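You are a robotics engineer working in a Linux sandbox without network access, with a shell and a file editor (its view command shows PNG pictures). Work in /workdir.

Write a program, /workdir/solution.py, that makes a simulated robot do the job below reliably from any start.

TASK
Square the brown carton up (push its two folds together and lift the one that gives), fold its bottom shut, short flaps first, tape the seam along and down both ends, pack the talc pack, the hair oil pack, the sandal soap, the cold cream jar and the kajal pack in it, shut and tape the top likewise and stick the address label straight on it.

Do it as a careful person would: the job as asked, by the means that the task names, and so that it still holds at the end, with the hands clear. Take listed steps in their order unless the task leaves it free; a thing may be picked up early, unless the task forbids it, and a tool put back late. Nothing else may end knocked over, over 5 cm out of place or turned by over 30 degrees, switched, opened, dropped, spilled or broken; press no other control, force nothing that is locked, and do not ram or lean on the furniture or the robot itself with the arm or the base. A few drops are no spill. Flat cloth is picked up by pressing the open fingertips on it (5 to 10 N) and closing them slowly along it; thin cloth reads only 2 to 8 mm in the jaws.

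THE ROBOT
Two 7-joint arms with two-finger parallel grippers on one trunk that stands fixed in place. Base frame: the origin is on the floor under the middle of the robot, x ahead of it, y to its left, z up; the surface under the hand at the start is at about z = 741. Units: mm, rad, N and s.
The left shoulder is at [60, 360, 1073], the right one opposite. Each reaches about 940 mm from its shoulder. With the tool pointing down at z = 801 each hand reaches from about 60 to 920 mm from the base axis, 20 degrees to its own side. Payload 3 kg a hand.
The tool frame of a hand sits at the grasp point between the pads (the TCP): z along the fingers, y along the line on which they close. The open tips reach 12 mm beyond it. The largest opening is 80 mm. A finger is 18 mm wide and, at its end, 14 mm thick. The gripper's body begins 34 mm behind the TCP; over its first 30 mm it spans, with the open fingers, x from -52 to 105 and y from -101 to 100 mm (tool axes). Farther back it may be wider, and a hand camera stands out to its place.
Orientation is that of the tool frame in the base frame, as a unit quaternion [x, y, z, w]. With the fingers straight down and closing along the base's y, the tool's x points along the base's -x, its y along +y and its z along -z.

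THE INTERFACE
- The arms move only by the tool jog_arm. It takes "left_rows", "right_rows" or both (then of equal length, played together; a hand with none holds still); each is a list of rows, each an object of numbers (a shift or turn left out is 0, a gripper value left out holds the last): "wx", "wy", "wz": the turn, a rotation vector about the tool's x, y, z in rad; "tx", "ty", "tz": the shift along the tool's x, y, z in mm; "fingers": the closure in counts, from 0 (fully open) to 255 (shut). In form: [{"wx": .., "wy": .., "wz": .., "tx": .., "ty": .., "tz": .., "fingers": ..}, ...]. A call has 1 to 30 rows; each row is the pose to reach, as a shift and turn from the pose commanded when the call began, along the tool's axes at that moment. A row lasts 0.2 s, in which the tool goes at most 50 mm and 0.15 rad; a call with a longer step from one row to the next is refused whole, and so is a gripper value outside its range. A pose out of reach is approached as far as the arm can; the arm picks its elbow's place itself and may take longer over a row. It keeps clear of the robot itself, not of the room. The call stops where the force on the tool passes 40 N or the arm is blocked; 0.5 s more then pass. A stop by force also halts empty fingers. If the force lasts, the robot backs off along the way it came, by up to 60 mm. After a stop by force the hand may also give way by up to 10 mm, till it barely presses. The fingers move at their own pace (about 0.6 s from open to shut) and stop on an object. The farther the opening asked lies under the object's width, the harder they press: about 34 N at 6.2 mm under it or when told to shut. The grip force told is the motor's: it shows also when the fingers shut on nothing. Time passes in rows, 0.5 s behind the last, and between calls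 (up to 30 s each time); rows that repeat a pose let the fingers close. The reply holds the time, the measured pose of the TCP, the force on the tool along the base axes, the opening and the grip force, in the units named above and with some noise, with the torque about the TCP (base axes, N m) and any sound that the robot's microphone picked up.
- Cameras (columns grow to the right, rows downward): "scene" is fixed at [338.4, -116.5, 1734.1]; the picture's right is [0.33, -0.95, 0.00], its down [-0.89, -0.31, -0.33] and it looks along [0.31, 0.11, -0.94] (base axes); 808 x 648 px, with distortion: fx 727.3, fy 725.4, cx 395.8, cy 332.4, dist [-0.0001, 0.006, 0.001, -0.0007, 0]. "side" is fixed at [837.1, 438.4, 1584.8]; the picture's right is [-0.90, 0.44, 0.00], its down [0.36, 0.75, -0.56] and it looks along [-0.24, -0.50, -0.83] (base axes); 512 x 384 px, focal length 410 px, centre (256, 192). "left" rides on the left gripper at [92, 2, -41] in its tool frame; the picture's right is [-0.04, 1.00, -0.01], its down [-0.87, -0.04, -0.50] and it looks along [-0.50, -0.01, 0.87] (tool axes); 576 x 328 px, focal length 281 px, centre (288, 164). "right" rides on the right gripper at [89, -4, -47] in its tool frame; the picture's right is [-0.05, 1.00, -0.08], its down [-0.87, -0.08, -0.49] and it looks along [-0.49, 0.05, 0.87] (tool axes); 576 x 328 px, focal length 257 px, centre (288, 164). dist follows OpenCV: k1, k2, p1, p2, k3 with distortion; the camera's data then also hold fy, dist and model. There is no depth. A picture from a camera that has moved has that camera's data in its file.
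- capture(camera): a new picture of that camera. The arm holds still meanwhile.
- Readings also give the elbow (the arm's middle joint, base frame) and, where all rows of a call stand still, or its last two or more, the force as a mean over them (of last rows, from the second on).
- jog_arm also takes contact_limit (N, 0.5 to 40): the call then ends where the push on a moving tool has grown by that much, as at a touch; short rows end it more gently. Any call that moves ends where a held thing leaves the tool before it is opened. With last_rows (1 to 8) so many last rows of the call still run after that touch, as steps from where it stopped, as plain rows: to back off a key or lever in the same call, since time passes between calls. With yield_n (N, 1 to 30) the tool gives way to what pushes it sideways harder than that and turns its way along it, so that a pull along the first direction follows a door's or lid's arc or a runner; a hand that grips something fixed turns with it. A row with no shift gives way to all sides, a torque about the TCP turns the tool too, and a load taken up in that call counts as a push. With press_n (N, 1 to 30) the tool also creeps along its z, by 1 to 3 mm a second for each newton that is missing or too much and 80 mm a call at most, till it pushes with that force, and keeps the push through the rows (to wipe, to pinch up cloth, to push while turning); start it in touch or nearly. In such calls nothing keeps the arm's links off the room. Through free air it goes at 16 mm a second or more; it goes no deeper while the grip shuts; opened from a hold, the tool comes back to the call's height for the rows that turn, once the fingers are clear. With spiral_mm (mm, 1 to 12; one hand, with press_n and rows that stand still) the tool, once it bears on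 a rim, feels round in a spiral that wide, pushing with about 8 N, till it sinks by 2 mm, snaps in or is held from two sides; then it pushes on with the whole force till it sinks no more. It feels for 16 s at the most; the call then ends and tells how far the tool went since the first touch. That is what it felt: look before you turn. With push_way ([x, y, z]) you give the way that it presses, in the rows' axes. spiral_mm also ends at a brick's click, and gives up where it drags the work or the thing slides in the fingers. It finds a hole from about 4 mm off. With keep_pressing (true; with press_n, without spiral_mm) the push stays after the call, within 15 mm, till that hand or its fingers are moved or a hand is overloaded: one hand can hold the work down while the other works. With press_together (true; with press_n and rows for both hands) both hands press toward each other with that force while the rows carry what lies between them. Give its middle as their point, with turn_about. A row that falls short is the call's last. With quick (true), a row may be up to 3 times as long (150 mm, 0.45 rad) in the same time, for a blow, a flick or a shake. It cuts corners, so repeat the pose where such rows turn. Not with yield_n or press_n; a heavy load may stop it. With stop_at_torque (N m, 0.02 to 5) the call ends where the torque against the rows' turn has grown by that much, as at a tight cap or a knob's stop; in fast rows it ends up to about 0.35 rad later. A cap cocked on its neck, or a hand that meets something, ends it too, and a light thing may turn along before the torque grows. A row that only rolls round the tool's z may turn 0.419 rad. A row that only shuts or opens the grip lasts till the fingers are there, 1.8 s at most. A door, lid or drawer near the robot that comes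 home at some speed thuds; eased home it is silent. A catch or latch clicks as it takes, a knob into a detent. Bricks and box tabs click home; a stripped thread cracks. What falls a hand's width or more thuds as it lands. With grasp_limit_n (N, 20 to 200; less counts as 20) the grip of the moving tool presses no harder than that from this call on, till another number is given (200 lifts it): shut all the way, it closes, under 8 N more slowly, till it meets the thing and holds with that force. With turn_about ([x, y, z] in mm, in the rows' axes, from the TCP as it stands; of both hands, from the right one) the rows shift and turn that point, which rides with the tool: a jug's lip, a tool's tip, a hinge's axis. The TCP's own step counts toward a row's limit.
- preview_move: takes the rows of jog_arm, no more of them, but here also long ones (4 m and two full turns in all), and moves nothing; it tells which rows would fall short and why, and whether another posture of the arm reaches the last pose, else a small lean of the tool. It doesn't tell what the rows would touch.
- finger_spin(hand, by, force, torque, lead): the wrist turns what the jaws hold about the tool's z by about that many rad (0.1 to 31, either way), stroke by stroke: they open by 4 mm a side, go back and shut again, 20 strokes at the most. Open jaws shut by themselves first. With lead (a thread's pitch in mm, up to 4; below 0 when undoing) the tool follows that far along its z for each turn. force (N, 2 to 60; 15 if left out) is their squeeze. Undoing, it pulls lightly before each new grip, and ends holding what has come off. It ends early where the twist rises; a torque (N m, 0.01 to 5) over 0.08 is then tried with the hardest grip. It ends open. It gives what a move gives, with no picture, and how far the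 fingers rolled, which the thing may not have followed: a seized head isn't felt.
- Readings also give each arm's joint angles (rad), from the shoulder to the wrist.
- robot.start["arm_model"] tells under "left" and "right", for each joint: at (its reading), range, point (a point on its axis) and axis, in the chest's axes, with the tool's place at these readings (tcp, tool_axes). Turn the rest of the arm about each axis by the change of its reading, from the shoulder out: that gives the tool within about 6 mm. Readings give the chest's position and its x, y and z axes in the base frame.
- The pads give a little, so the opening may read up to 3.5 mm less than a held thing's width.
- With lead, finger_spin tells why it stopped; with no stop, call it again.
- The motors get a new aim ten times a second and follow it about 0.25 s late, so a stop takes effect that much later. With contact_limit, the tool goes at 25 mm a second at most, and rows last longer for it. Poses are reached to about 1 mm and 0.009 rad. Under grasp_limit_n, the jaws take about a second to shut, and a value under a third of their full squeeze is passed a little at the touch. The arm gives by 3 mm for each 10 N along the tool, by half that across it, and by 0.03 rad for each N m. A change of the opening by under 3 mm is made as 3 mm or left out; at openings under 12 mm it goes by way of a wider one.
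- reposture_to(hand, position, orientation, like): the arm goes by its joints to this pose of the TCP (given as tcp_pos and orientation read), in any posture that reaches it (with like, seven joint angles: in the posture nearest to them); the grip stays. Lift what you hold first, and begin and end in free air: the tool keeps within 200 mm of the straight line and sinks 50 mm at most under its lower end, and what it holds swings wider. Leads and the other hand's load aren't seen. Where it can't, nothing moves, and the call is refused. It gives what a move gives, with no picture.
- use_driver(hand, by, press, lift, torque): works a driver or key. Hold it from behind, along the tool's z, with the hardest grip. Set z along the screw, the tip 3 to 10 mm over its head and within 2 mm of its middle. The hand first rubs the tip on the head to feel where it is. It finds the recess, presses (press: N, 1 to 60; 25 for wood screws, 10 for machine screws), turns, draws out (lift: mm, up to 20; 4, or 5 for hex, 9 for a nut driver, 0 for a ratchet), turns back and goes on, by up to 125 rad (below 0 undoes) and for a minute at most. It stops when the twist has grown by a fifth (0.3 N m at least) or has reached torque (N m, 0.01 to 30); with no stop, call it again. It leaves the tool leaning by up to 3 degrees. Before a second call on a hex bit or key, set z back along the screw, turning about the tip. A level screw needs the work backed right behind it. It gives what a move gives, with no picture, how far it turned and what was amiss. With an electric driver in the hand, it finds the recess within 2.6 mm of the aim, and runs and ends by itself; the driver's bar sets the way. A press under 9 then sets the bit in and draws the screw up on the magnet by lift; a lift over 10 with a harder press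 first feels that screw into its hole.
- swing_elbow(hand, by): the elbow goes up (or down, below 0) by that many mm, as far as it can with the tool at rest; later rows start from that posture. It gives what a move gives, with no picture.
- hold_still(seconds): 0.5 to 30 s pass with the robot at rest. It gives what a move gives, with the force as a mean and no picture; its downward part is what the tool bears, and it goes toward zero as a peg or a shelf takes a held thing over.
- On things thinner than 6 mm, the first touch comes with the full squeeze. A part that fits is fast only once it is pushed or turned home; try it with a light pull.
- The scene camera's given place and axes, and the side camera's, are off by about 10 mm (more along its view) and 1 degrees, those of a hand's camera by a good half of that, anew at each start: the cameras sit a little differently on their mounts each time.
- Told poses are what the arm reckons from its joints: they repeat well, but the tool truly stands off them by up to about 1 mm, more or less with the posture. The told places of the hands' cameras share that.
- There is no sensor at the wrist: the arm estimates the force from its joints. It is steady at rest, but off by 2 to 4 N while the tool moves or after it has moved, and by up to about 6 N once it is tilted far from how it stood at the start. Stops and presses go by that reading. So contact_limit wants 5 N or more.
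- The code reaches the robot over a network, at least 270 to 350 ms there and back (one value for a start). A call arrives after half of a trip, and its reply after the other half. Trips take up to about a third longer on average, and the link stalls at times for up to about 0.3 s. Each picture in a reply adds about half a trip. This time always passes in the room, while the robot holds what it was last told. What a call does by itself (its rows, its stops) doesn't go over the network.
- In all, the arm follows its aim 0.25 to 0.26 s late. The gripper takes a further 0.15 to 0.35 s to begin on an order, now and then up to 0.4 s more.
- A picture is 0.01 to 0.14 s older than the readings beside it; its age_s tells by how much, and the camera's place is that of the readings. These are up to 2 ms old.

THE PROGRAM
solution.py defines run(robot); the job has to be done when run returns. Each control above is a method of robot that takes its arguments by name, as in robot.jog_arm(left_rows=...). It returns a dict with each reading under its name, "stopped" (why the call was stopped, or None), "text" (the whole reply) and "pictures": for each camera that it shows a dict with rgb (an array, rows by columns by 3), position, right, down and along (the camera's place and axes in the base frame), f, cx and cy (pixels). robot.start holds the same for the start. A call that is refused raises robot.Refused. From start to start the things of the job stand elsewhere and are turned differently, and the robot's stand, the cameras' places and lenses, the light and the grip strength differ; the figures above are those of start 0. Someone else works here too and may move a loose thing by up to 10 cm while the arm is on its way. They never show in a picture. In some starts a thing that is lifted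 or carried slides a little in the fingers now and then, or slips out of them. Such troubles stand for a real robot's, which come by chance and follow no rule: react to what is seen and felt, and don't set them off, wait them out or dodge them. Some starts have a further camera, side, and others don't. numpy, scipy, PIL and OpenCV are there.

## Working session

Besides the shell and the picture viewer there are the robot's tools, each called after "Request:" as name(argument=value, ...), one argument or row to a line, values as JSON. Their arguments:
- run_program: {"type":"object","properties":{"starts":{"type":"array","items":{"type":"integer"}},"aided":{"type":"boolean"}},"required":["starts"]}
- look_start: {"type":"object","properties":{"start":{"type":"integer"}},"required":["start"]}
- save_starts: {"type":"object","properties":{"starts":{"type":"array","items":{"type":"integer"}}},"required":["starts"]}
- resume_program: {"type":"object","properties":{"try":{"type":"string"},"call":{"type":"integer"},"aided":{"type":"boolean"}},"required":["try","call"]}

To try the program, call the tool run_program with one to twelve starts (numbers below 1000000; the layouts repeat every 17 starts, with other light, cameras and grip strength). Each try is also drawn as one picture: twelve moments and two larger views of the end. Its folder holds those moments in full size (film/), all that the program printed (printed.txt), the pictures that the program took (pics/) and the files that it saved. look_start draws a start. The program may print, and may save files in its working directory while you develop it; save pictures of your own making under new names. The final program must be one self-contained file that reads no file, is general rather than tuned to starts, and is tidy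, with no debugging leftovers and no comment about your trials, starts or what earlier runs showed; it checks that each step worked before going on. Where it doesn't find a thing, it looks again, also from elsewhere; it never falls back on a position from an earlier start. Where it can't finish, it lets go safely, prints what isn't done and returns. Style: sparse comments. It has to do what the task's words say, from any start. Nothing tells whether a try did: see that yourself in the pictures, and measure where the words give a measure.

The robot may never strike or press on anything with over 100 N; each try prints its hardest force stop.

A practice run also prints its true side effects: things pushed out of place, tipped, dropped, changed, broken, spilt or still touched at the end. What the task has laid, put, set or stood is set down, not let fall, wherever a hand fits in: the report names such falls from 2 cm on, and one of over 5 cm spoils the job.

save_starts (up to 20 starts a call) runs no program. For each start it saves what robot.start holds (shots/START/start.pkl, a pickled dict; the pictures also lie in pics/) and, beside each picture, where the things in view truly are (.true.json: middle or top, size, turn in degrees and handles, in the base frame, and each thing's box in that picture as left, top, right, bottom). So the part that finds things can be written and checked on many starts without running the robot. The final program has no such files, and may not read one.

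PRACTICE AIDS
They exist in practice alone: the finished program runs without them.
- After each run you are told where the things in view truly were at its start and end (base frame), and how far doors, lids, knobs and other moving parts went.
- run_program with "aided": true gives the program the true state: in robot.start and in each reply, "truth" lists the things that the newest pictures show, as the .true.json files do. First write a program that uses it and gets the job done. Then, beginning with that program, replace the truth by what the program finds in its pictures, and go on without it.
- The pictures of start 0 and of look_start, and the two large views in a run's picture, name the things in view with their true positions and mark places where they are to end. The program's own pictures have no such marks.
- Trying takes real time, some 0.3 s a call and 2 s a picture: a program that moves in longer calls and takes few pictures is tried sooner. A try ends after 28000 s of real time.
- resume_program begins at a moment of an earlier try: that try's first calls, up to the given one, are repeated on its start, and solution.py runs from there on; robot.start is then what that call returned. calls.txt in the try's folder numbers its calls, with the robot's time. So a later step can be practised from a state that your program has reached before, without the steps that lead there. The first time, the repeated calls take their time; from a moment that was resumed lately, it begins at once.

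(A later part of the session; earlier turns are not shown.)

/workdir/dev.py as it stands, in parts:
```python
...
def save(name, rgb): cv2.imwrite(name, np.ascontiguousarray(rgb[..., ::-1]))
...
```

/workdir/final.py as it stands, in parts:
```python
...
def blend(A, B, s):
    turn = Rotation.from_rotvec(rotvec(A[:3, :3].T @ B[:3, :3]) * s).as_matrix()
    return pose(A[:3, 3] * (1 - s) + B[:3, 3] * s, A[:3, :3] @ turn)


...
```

View /workdir/runs/103_start401/film.png

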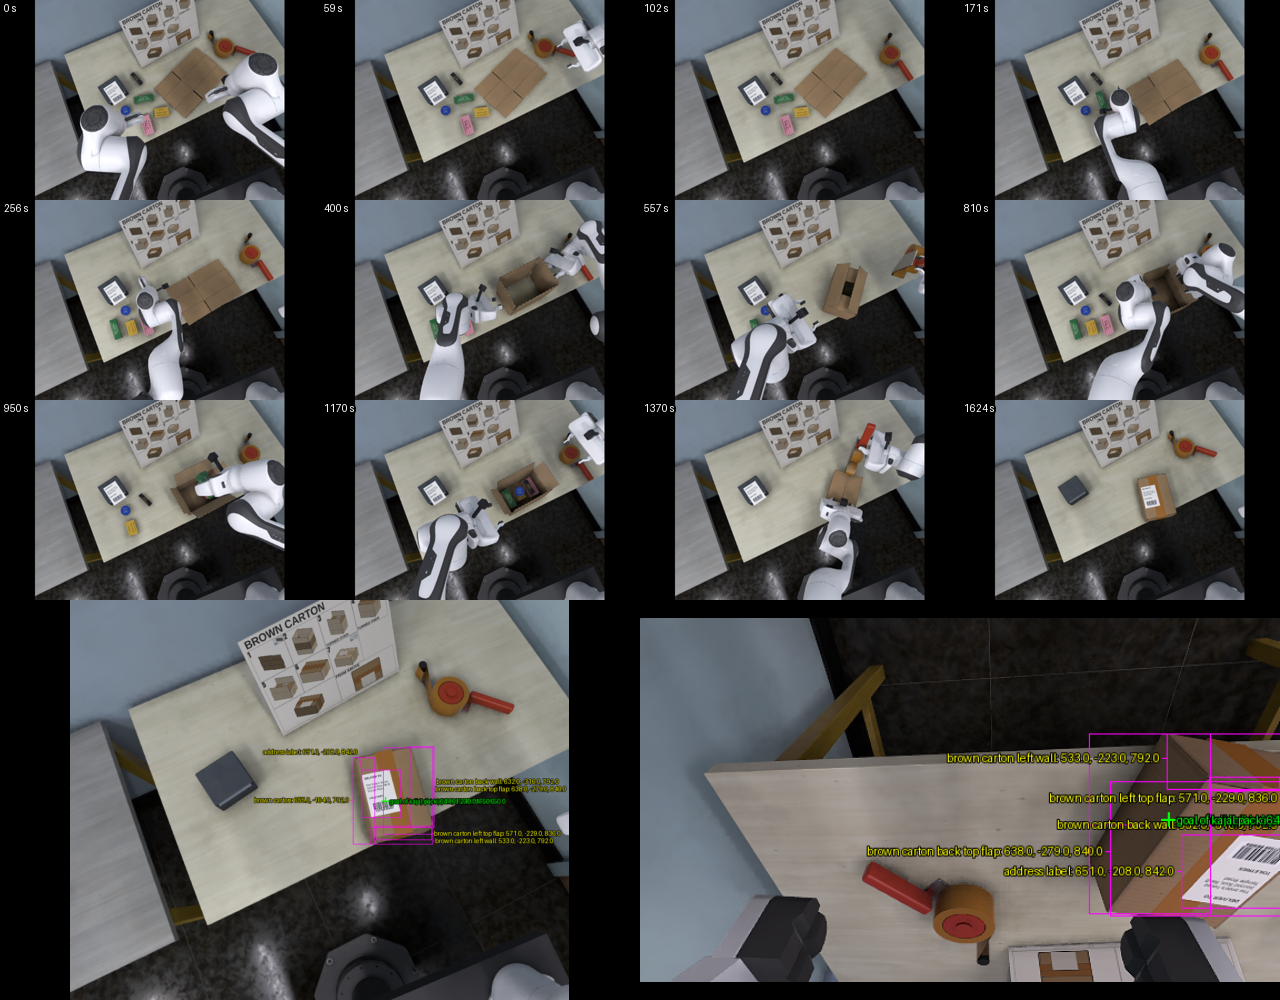

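```bash
cd /workdir && cp solution.py v/final_103.py && ls runs/103_start401 runs/103_start401/film && ls runs/103_start401/pics | tail -12 && head -c 1500 runs/103_start401/calls.txt
```

```text
runs/103_start401:
calls.txt
film
film.png
pics
printed.txt
solution.py

runs/103_start401/film:
00_0s.png
01_59s.png
02_102s.png
03_171s.png
04_256s.png
05_400s.png
06_557s.png
07_810s.png
08_950s.png
09_1170s.png
10_1370s.png
11_1624s.png
688_right.json
688_right.png
691_left.json
691_left.png
699_right.json
699_right.png
712_right.json
712_right.png
731_right.json
731_right.png
744_right.json
744_right.png
1 1.5 s jog_arm
2 4.4 s jog_arm
3 5.4 s jog_arm
4 10.3 s reposture_to
5 11.5 s jog_arm
6 11.9 s capture
7 14.2 s reposture_to
8 15.3 s jog_arm
9 15.7 s capture
10 21.1 s reposture_to
11 22.2 s jog_arm
12 22.6 s capture
13 25.6 s jog_arm
14 26.0 s capture
15 30.1 s jog_arm
16 30.5 s capture
17 33.7 s jog_arm
18 38.7 s reposture_to
19 40.6 s jog_arm
20 41.0 s capture
21 43.8 s jog_arm
22 44.2 s capture
23 47.1 s reposture_to
24 48.3 s jog_arm
25 48.6 s capture
26 54.1 s reposture_to
27 55.2 s jog_arm
28 55.6 s capture
29 58.9 s jog_arm
30 59.4 s capture
31 63.8 s jog_arm
32 64.3 s capture
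33 66.4 s jog_arm
34 75.5 s jog_arm
35 75.9 s capture
36 79.1 s jog_arm
37 81.5 s jog_arm
38 85.0 s jog_arm
39 86.5 s jog_arm
40 91.5 s jog_arm
41 92.5 s jog_arm
42 94.6 s jog_arm
43 97.2 s jog_arm
44 98.9 s jog_arm
45 100.8 s jog_arm
46 102.5 s jog_arm
47 102.8 s capture
48 106.0 s jog_arm
49 106.4 s capture
50 108.5 s jog_arm
51 111.4 s jog_arm
52 113.6 s jog_arm
53 118.5 s jog_arm
54 121.8 s jog_arm
55 123.1 s jog_arm
56 123.6 s capture
57 127.1 s jog_arm
58 131.6 s jog_arm
59 133.4 s jog_arm
60 133.8 s capture
61 136.4 s jog_arm
62 139.1 s jog_arm
63 141.3 s jog_arm
64 143.0 s jog_arm
65 147.3 s jog_arm
66 148.5 s jog_arm
67 151.2 s jog_arm
68 153.1 s jog_arm
69 155.1 s jog_arm
70 157.9 s jog_arm
71 161.8 s reposture_to
72 162.9 s jog_arm
73 166.7 s jog_arm
74 168.4 s jog_arm
75 168.8 s capture
76 170.7 s jog_arm
77 173.3 s jog_arm
78 175.5 s jog_arm
79 177.2 s jog_arm
80 182.7 s jog_arm
8
```

```bash
cd /workdir && cat > exp/ends.py <<'EOF'
import sys,glob,json,re,os
import numpy as np
from PIL import Image, ImageDraw
rows=[]
for d in sorted(glob.glob('runs/%s_start*'%sys.argv[1])):
    f=sorted(glob.glob(d+'/film/*.png'))[-1]
    im=Image.open(f).convert('RGB'); a=np.asarray(im).astype(int)
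    f0=sorted(glob.glob(d+'/film/*.png'))[0]
    rows.append((d,im,Image.open(f0).convert('RGB')))
W=404;H=324
out=Image.new('RGB',(W*4,H*((len(rows)+3)//4)))
for i,(d,im,im0) in enumerate(rows):
    t=Image.blend(im,im0,0.25).resize((W,H)); ImageDraw.Draw(t).text((3,3),d[-8:],fill='yellow')
    out.paste(t,(W*(i%4),H*(i//4)))
out.save('v/a.png')
EOF
python3 exp/ends.py 103; ls runs/103_start401/pics | grep png | tr '\n' ' '
```

```text
000_left.png 000_right.png 000_scene.png 000_side.png 008_left.png 011_left.png 015_left.png 017_left.png 020_left.png 025_right.png 028_right.png 031_right.png 035_right.png 037_right.png 040_right.png 045_right.png 061_right.png 063_right.png 072_right.png 077_left.png 096_right.png 115_left.png 131_left.png 137_left.png 145_right.png 159_right.png 183_left.png 186_right.png 202_left.png 205_right.png 236_left.png 239_right.png 250_left.png 253_right.png 255_right.png 332_left.png 335_right.png 348_left.png 351_right.png 369_left.png 372_right.png 385_left.png 388_right.png 399_left.png 403_right.png 413_left.png 416_right.png 420_right.png 429_right.png 439_right.png 449_right.png 466_right.png 475_right.png 484_right.png 492_right.png 502_right.png 510_right.png 518_right.png 530_right.png 539_left.png 543_right.png 574_left.png 577_right.png 587_left.png 591_right.png 593_right.png 670_left.png 673_right.png 685_left.png 688_right.png 691_left.png 699_right.png 712_right.png 731_right.png 744_right.png 
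```

View /workdir/v/a.png

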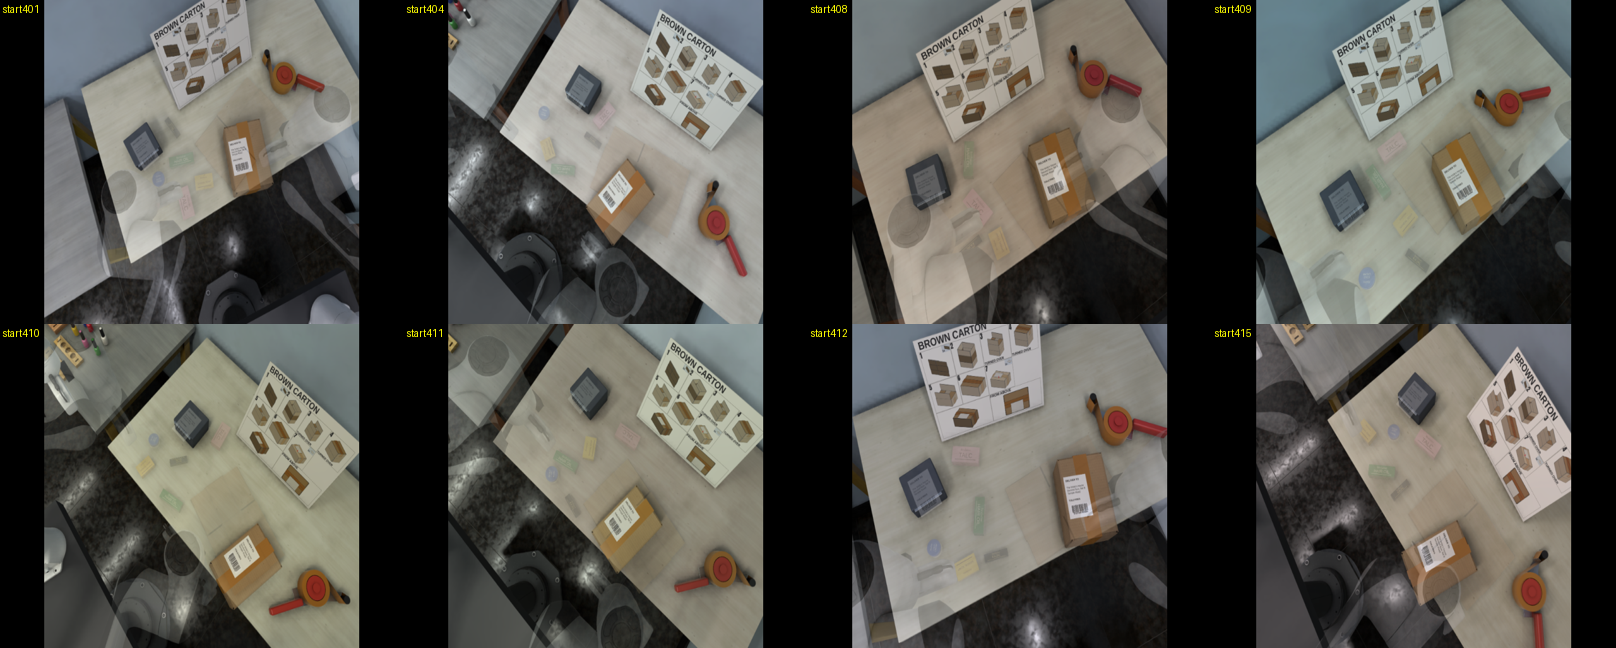

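```bash
cd /workdir && cat src/i_job.py
```

```text
# ---------------------------------------------------------------- the job

def label_hold(frame, x, z, tilt):
    return frame @ pose((x, 0, z), rot(EY, tilt) @ aim(EX, EY)) @ pose((0, 0, -12))


class Job:
    def __init__(self, robot):
        self.arms = Arms(robot)
        self.eyes = Eyes(self.arms)
        self.carton, self.gun, self.goods = (part(self.arms, self.eyes) for part in (Carton, Gun, Goods))
        self.label = self.bench = None
        self.attempt = 0

    def turned(self, yaw):
        """The carton's place when its seam points at the robot."""
        x, y, z = self.bench[:3, 3]
        return flat_pose(315 + x / 2, y, z, yaw)

    def survey(self):
        eyes = self.eyes
        self.label, self.gun.G, self.carton.K = eyes.survey(30 * self.attempt)
        self.gun.home, self.arms.high = self.gun.G, eyes.table + 315
        y = next((y for y in range(-280, -200, 5) if eyes.on_table([(790, y - 410)], 35)), -200)
        x = next((x for x in range(660, 680, 5) if eyes.on_table([(x, y)], 92)), 680)
        self.bench = flat_pose(x, y, eyes.table, 8)

    def park_gun(self):
        self.gun.shift(flat_pose(650, self.bench[1, 3] - 410, self.eyes.table + HANDLE_Z, 5))

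    def square(self):
        carton, bench = self.carton, self.bench
        flat = bench @ pose((0, -40, 0))
        room = [Block(bench, (270, 500, 100))] + self.goods.plan.foresee(carton_blocks(bench))
        self.goods.make_room([Block(blend(carton.K, flat, s), (256, 378, 14)) for s in np.linspace(0.15, 1, 7)], room)
        self.arms.rest("left")
        carton.drag(flat)
        self.goods.make_room(room, [])
        self.arms.rest("left")
        carton.drag(flat)
        carton.square(bench @ pose((0, -120, 0)))
        if carton.see_lying() < 55:
            raise Failed("the carton's walls don't stay up")

    def stand(self):
        self.carton.stand(self.bench)
        self.carton.see()

    def shut(self):
        if self.attempt:
            self.carton.see()
        self.gun.laid = 0
        self.carton.shut()
        self.carton.see()
        if min(self.carton.flaps[::2]) < 30:
            raise Failed("the long flaps don't stay folded")

    def slide(self, goal):
        if self.attempt:
            self.carton.see()
        if not close(self.carton.K, goal, 10, 0.08):
            self.carton.slide(goal)
            self.carton.see()

    def tape(self):
        carton = self.carton
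        if self.attempt:
            self.park_gun()
        if self.gun.laid < STRIP:
            self.slide(self.turned(52))
            self.gun.tape(carton.K @ pose((0, 0, carton.top)))
        carton.flaps = np.full(4, 90.0)
        carton.see(camera=-EZ)
        if min(carton.flaps[::2]) < 65:
            self.gun.laid = 0
            raise Failed("the tape doesn't hold the flaps")

    def turn_over(self):
        self.slide(self.turned(85))
        self.carton.turn_over(self.turned(92))
        self.carton.see()

    def spread_long(self):
        self.carton.spread(short=False)
        self.carton.see(camera=-EZ)
        self.carton.K, self.carton.flaps = self.carton.K @ flat_pose(0, 0, 0, 180), np.roll(self.carton.flaps, 2)

    def haul(self, aside=0):
        goal = self.bench @ pose((0, -aside, 0))
        if self.attempt:
            self.carton.see(camera=-EZ)
        for _ in range(3):
            if close(self.carton.K, goal, 30, 0.22):
                return
            self.arms.rest("left")
            self.carton.haul(goal)
            self.carton.see(camera=-EZ)
        raise Failed("the open carton doesn't follow the hand")

    def spread_short(self):
        self.carton.spread(short=True)
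        self.carton.see(camera=-EZ)

    def pack(self, name):
        self.goods.plan.later = self.goods.plan
        if self.attempt:
            self.carton.see(camera=-EZ)
        elif name == SOAP:
            self.goods.widen(self.carton.K)
        try:
            self.goods.pack(name, self.carton, *BEDS[name])
        except Beyond:
            self.haul(150)
            self.goods.pack(name, self.carton, *BEDS[name])

    def unspread(self):
        self.haul()
        for side, bend in ((1, 47), (-1, 42)):
            self.carton.see(["right"], -EZ)
            self.carton.unspread(side, self.bench, bend)
        self.carton.see()

    def stick_label(self):
        arms, carton = self.arms, self.carton
        self.slide(shifted(self.turned(82), 40 * EY))
        L = self.label = self.eyes.label(self.label)
        peel = [label_hold(L, x, z, 33) for x, z in ((-80, 4), (-45, 4), (-43, 10), (-41, 22), (-45, 45), (-70, 80), (-90, 130))]
        arms.bring("left", peel, 24)
        arms.go({"left": peel[0]}, step=25)
        arms.go({"left": peel[1]}, step=5)
        arms.grip("left", 0, grasp_limit_n=20)
        arms.go({"left": peel[2:]}, step=6)
        carton.see(["right"])
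        arms.rest("right")
        goal = carton.K @ flat_pose(33, 0, UPRIGHT, -90)
        lay = [label_hold(goal, *p) for p in ((-15, 110, 35), (-14, 76, 35), (-15, 68, 36), (-22, 56, 42), (-29, 42, 50), (-34, 28, 57),
                                              (-35, 24, 58), (-50, 24, 58), (-75, 24, 58))]
        arms.bring("left", lay, step=25, turn=0.08)
        arms.go({"left": lay[0]}, step=20)
        arms.go({"left": lay[1:7]}, step=3, turn=0.04)
        arms.grip("left", 16)
        arms.go({"left": lay[7:]}, step=4)
        arms.go({"left": shifted(lay[-1], 60 * EZ)}, step=15)
        self.label = goal

    def smooth_label(self):
        arms = self.arms
        guess = np.array([*place_of(self.label), 0.4])
        arms.rest("left")
        fit = Fit([self.eyes.look("right", self.label[:3, 3], 60, rot(EZ, guess[3]) @ DOWN)], "label", label_shape)
        fits = [fit.refine(guess + (x, y, 0, 0, 0), guess, np.array([20, 20, 0, 10, 0.7])) for x, y in product((-9, 0, 9), repeat=2)]
        L = self.eyes.accept("label on the carton", fits, 0.6)[0]
        presses = [L @ pose((x, 0, 12), DOWN) for x in (0, 22, 44, -22, -44)]
        arms.bring("right", presses, 30)
        for press in presses:
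            arms.go({"right": shifted(press, 8 * EZ)}, step=25)
            arms.move({"right": shifted(press, -9 * EZ)}, step=3, contact_limit=7)
            arms.go({"right": shifted(press, 8 * EZ)})

    def put_gun_back(self):
        self.arms.rest("left")
        self.gun.shift(self.gun.home)
        self.arms.rest("right")

    def steps(self):
        packing = [(f"pack the {name}", lambda name=name: self.pack(name)) for name in GOODS]
        return [("look over the table", self.survey), ("lay the tape gun aside", self.park_gun),
                ("square the carton up", self.square), ("stand it bottom up", self.stand), ("fold the bottom shut", self.shut),
                ("tape the bottom", self.tape), ("turn the carton over", self.turn_over),
                ("spread the long flaps", self.spread_long), ("turn the carton round", self.haul),
                ("spread the short flaps", self.spread_short), *packing, ("raise the long flaps", self.unspread),
                ("fold the top shut", self.shut), ("tape the top", self.tape), ("stick the label on", self.stick_label),
                ("press the label down", self.smooth_label), ("put the tape gun back", self.put_gun_back)]

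    def manage(self, what, step):
        for self.attempt in range(4):
            try:
                step()
                return True
            except (Failed, self.arms.robot.Refused) as trouble:
                print(f"Trying to {what}: {trouble}.")
            try:
                self.arms.let_go()
            except (Failed, self.arms.robot.Refused) as trouble:
                print(f"Letting go: {trouble}.")
        return False

    def run(self):
        steps = self.steps()
        while steps and self.manage(*steps[0]):
            del steps[0]
        print("Not done: " + "; ".join(what for what, _ in steps) + "." if steps else "The parcel is packed, taped and labelled.")


def run(robot):
    Job(robot).run()
```

```bash
cd /workdir && python3 - <<'EOF'
from PIL import Image
import glob
a=Image.open('runs/103_start408/film/11_1460s.png').convert('RGB'); print(a.size)
w,h=a.size
s=w/404
out=Image.new('RGB',(1500,700))
out.paste(a.crop((int(100*s),0,int(250*s),int(145*s))).resize((725,700),Image.LANCZOS),(0,0))
out.paste(a.crop((int(200*s),int(115*s),int(310*s),int(235*s))).resize((642,700),Image.LANCZOS),(750,0))
out.save('v/a.png')
EOF
```

```text
(640, 400)
```

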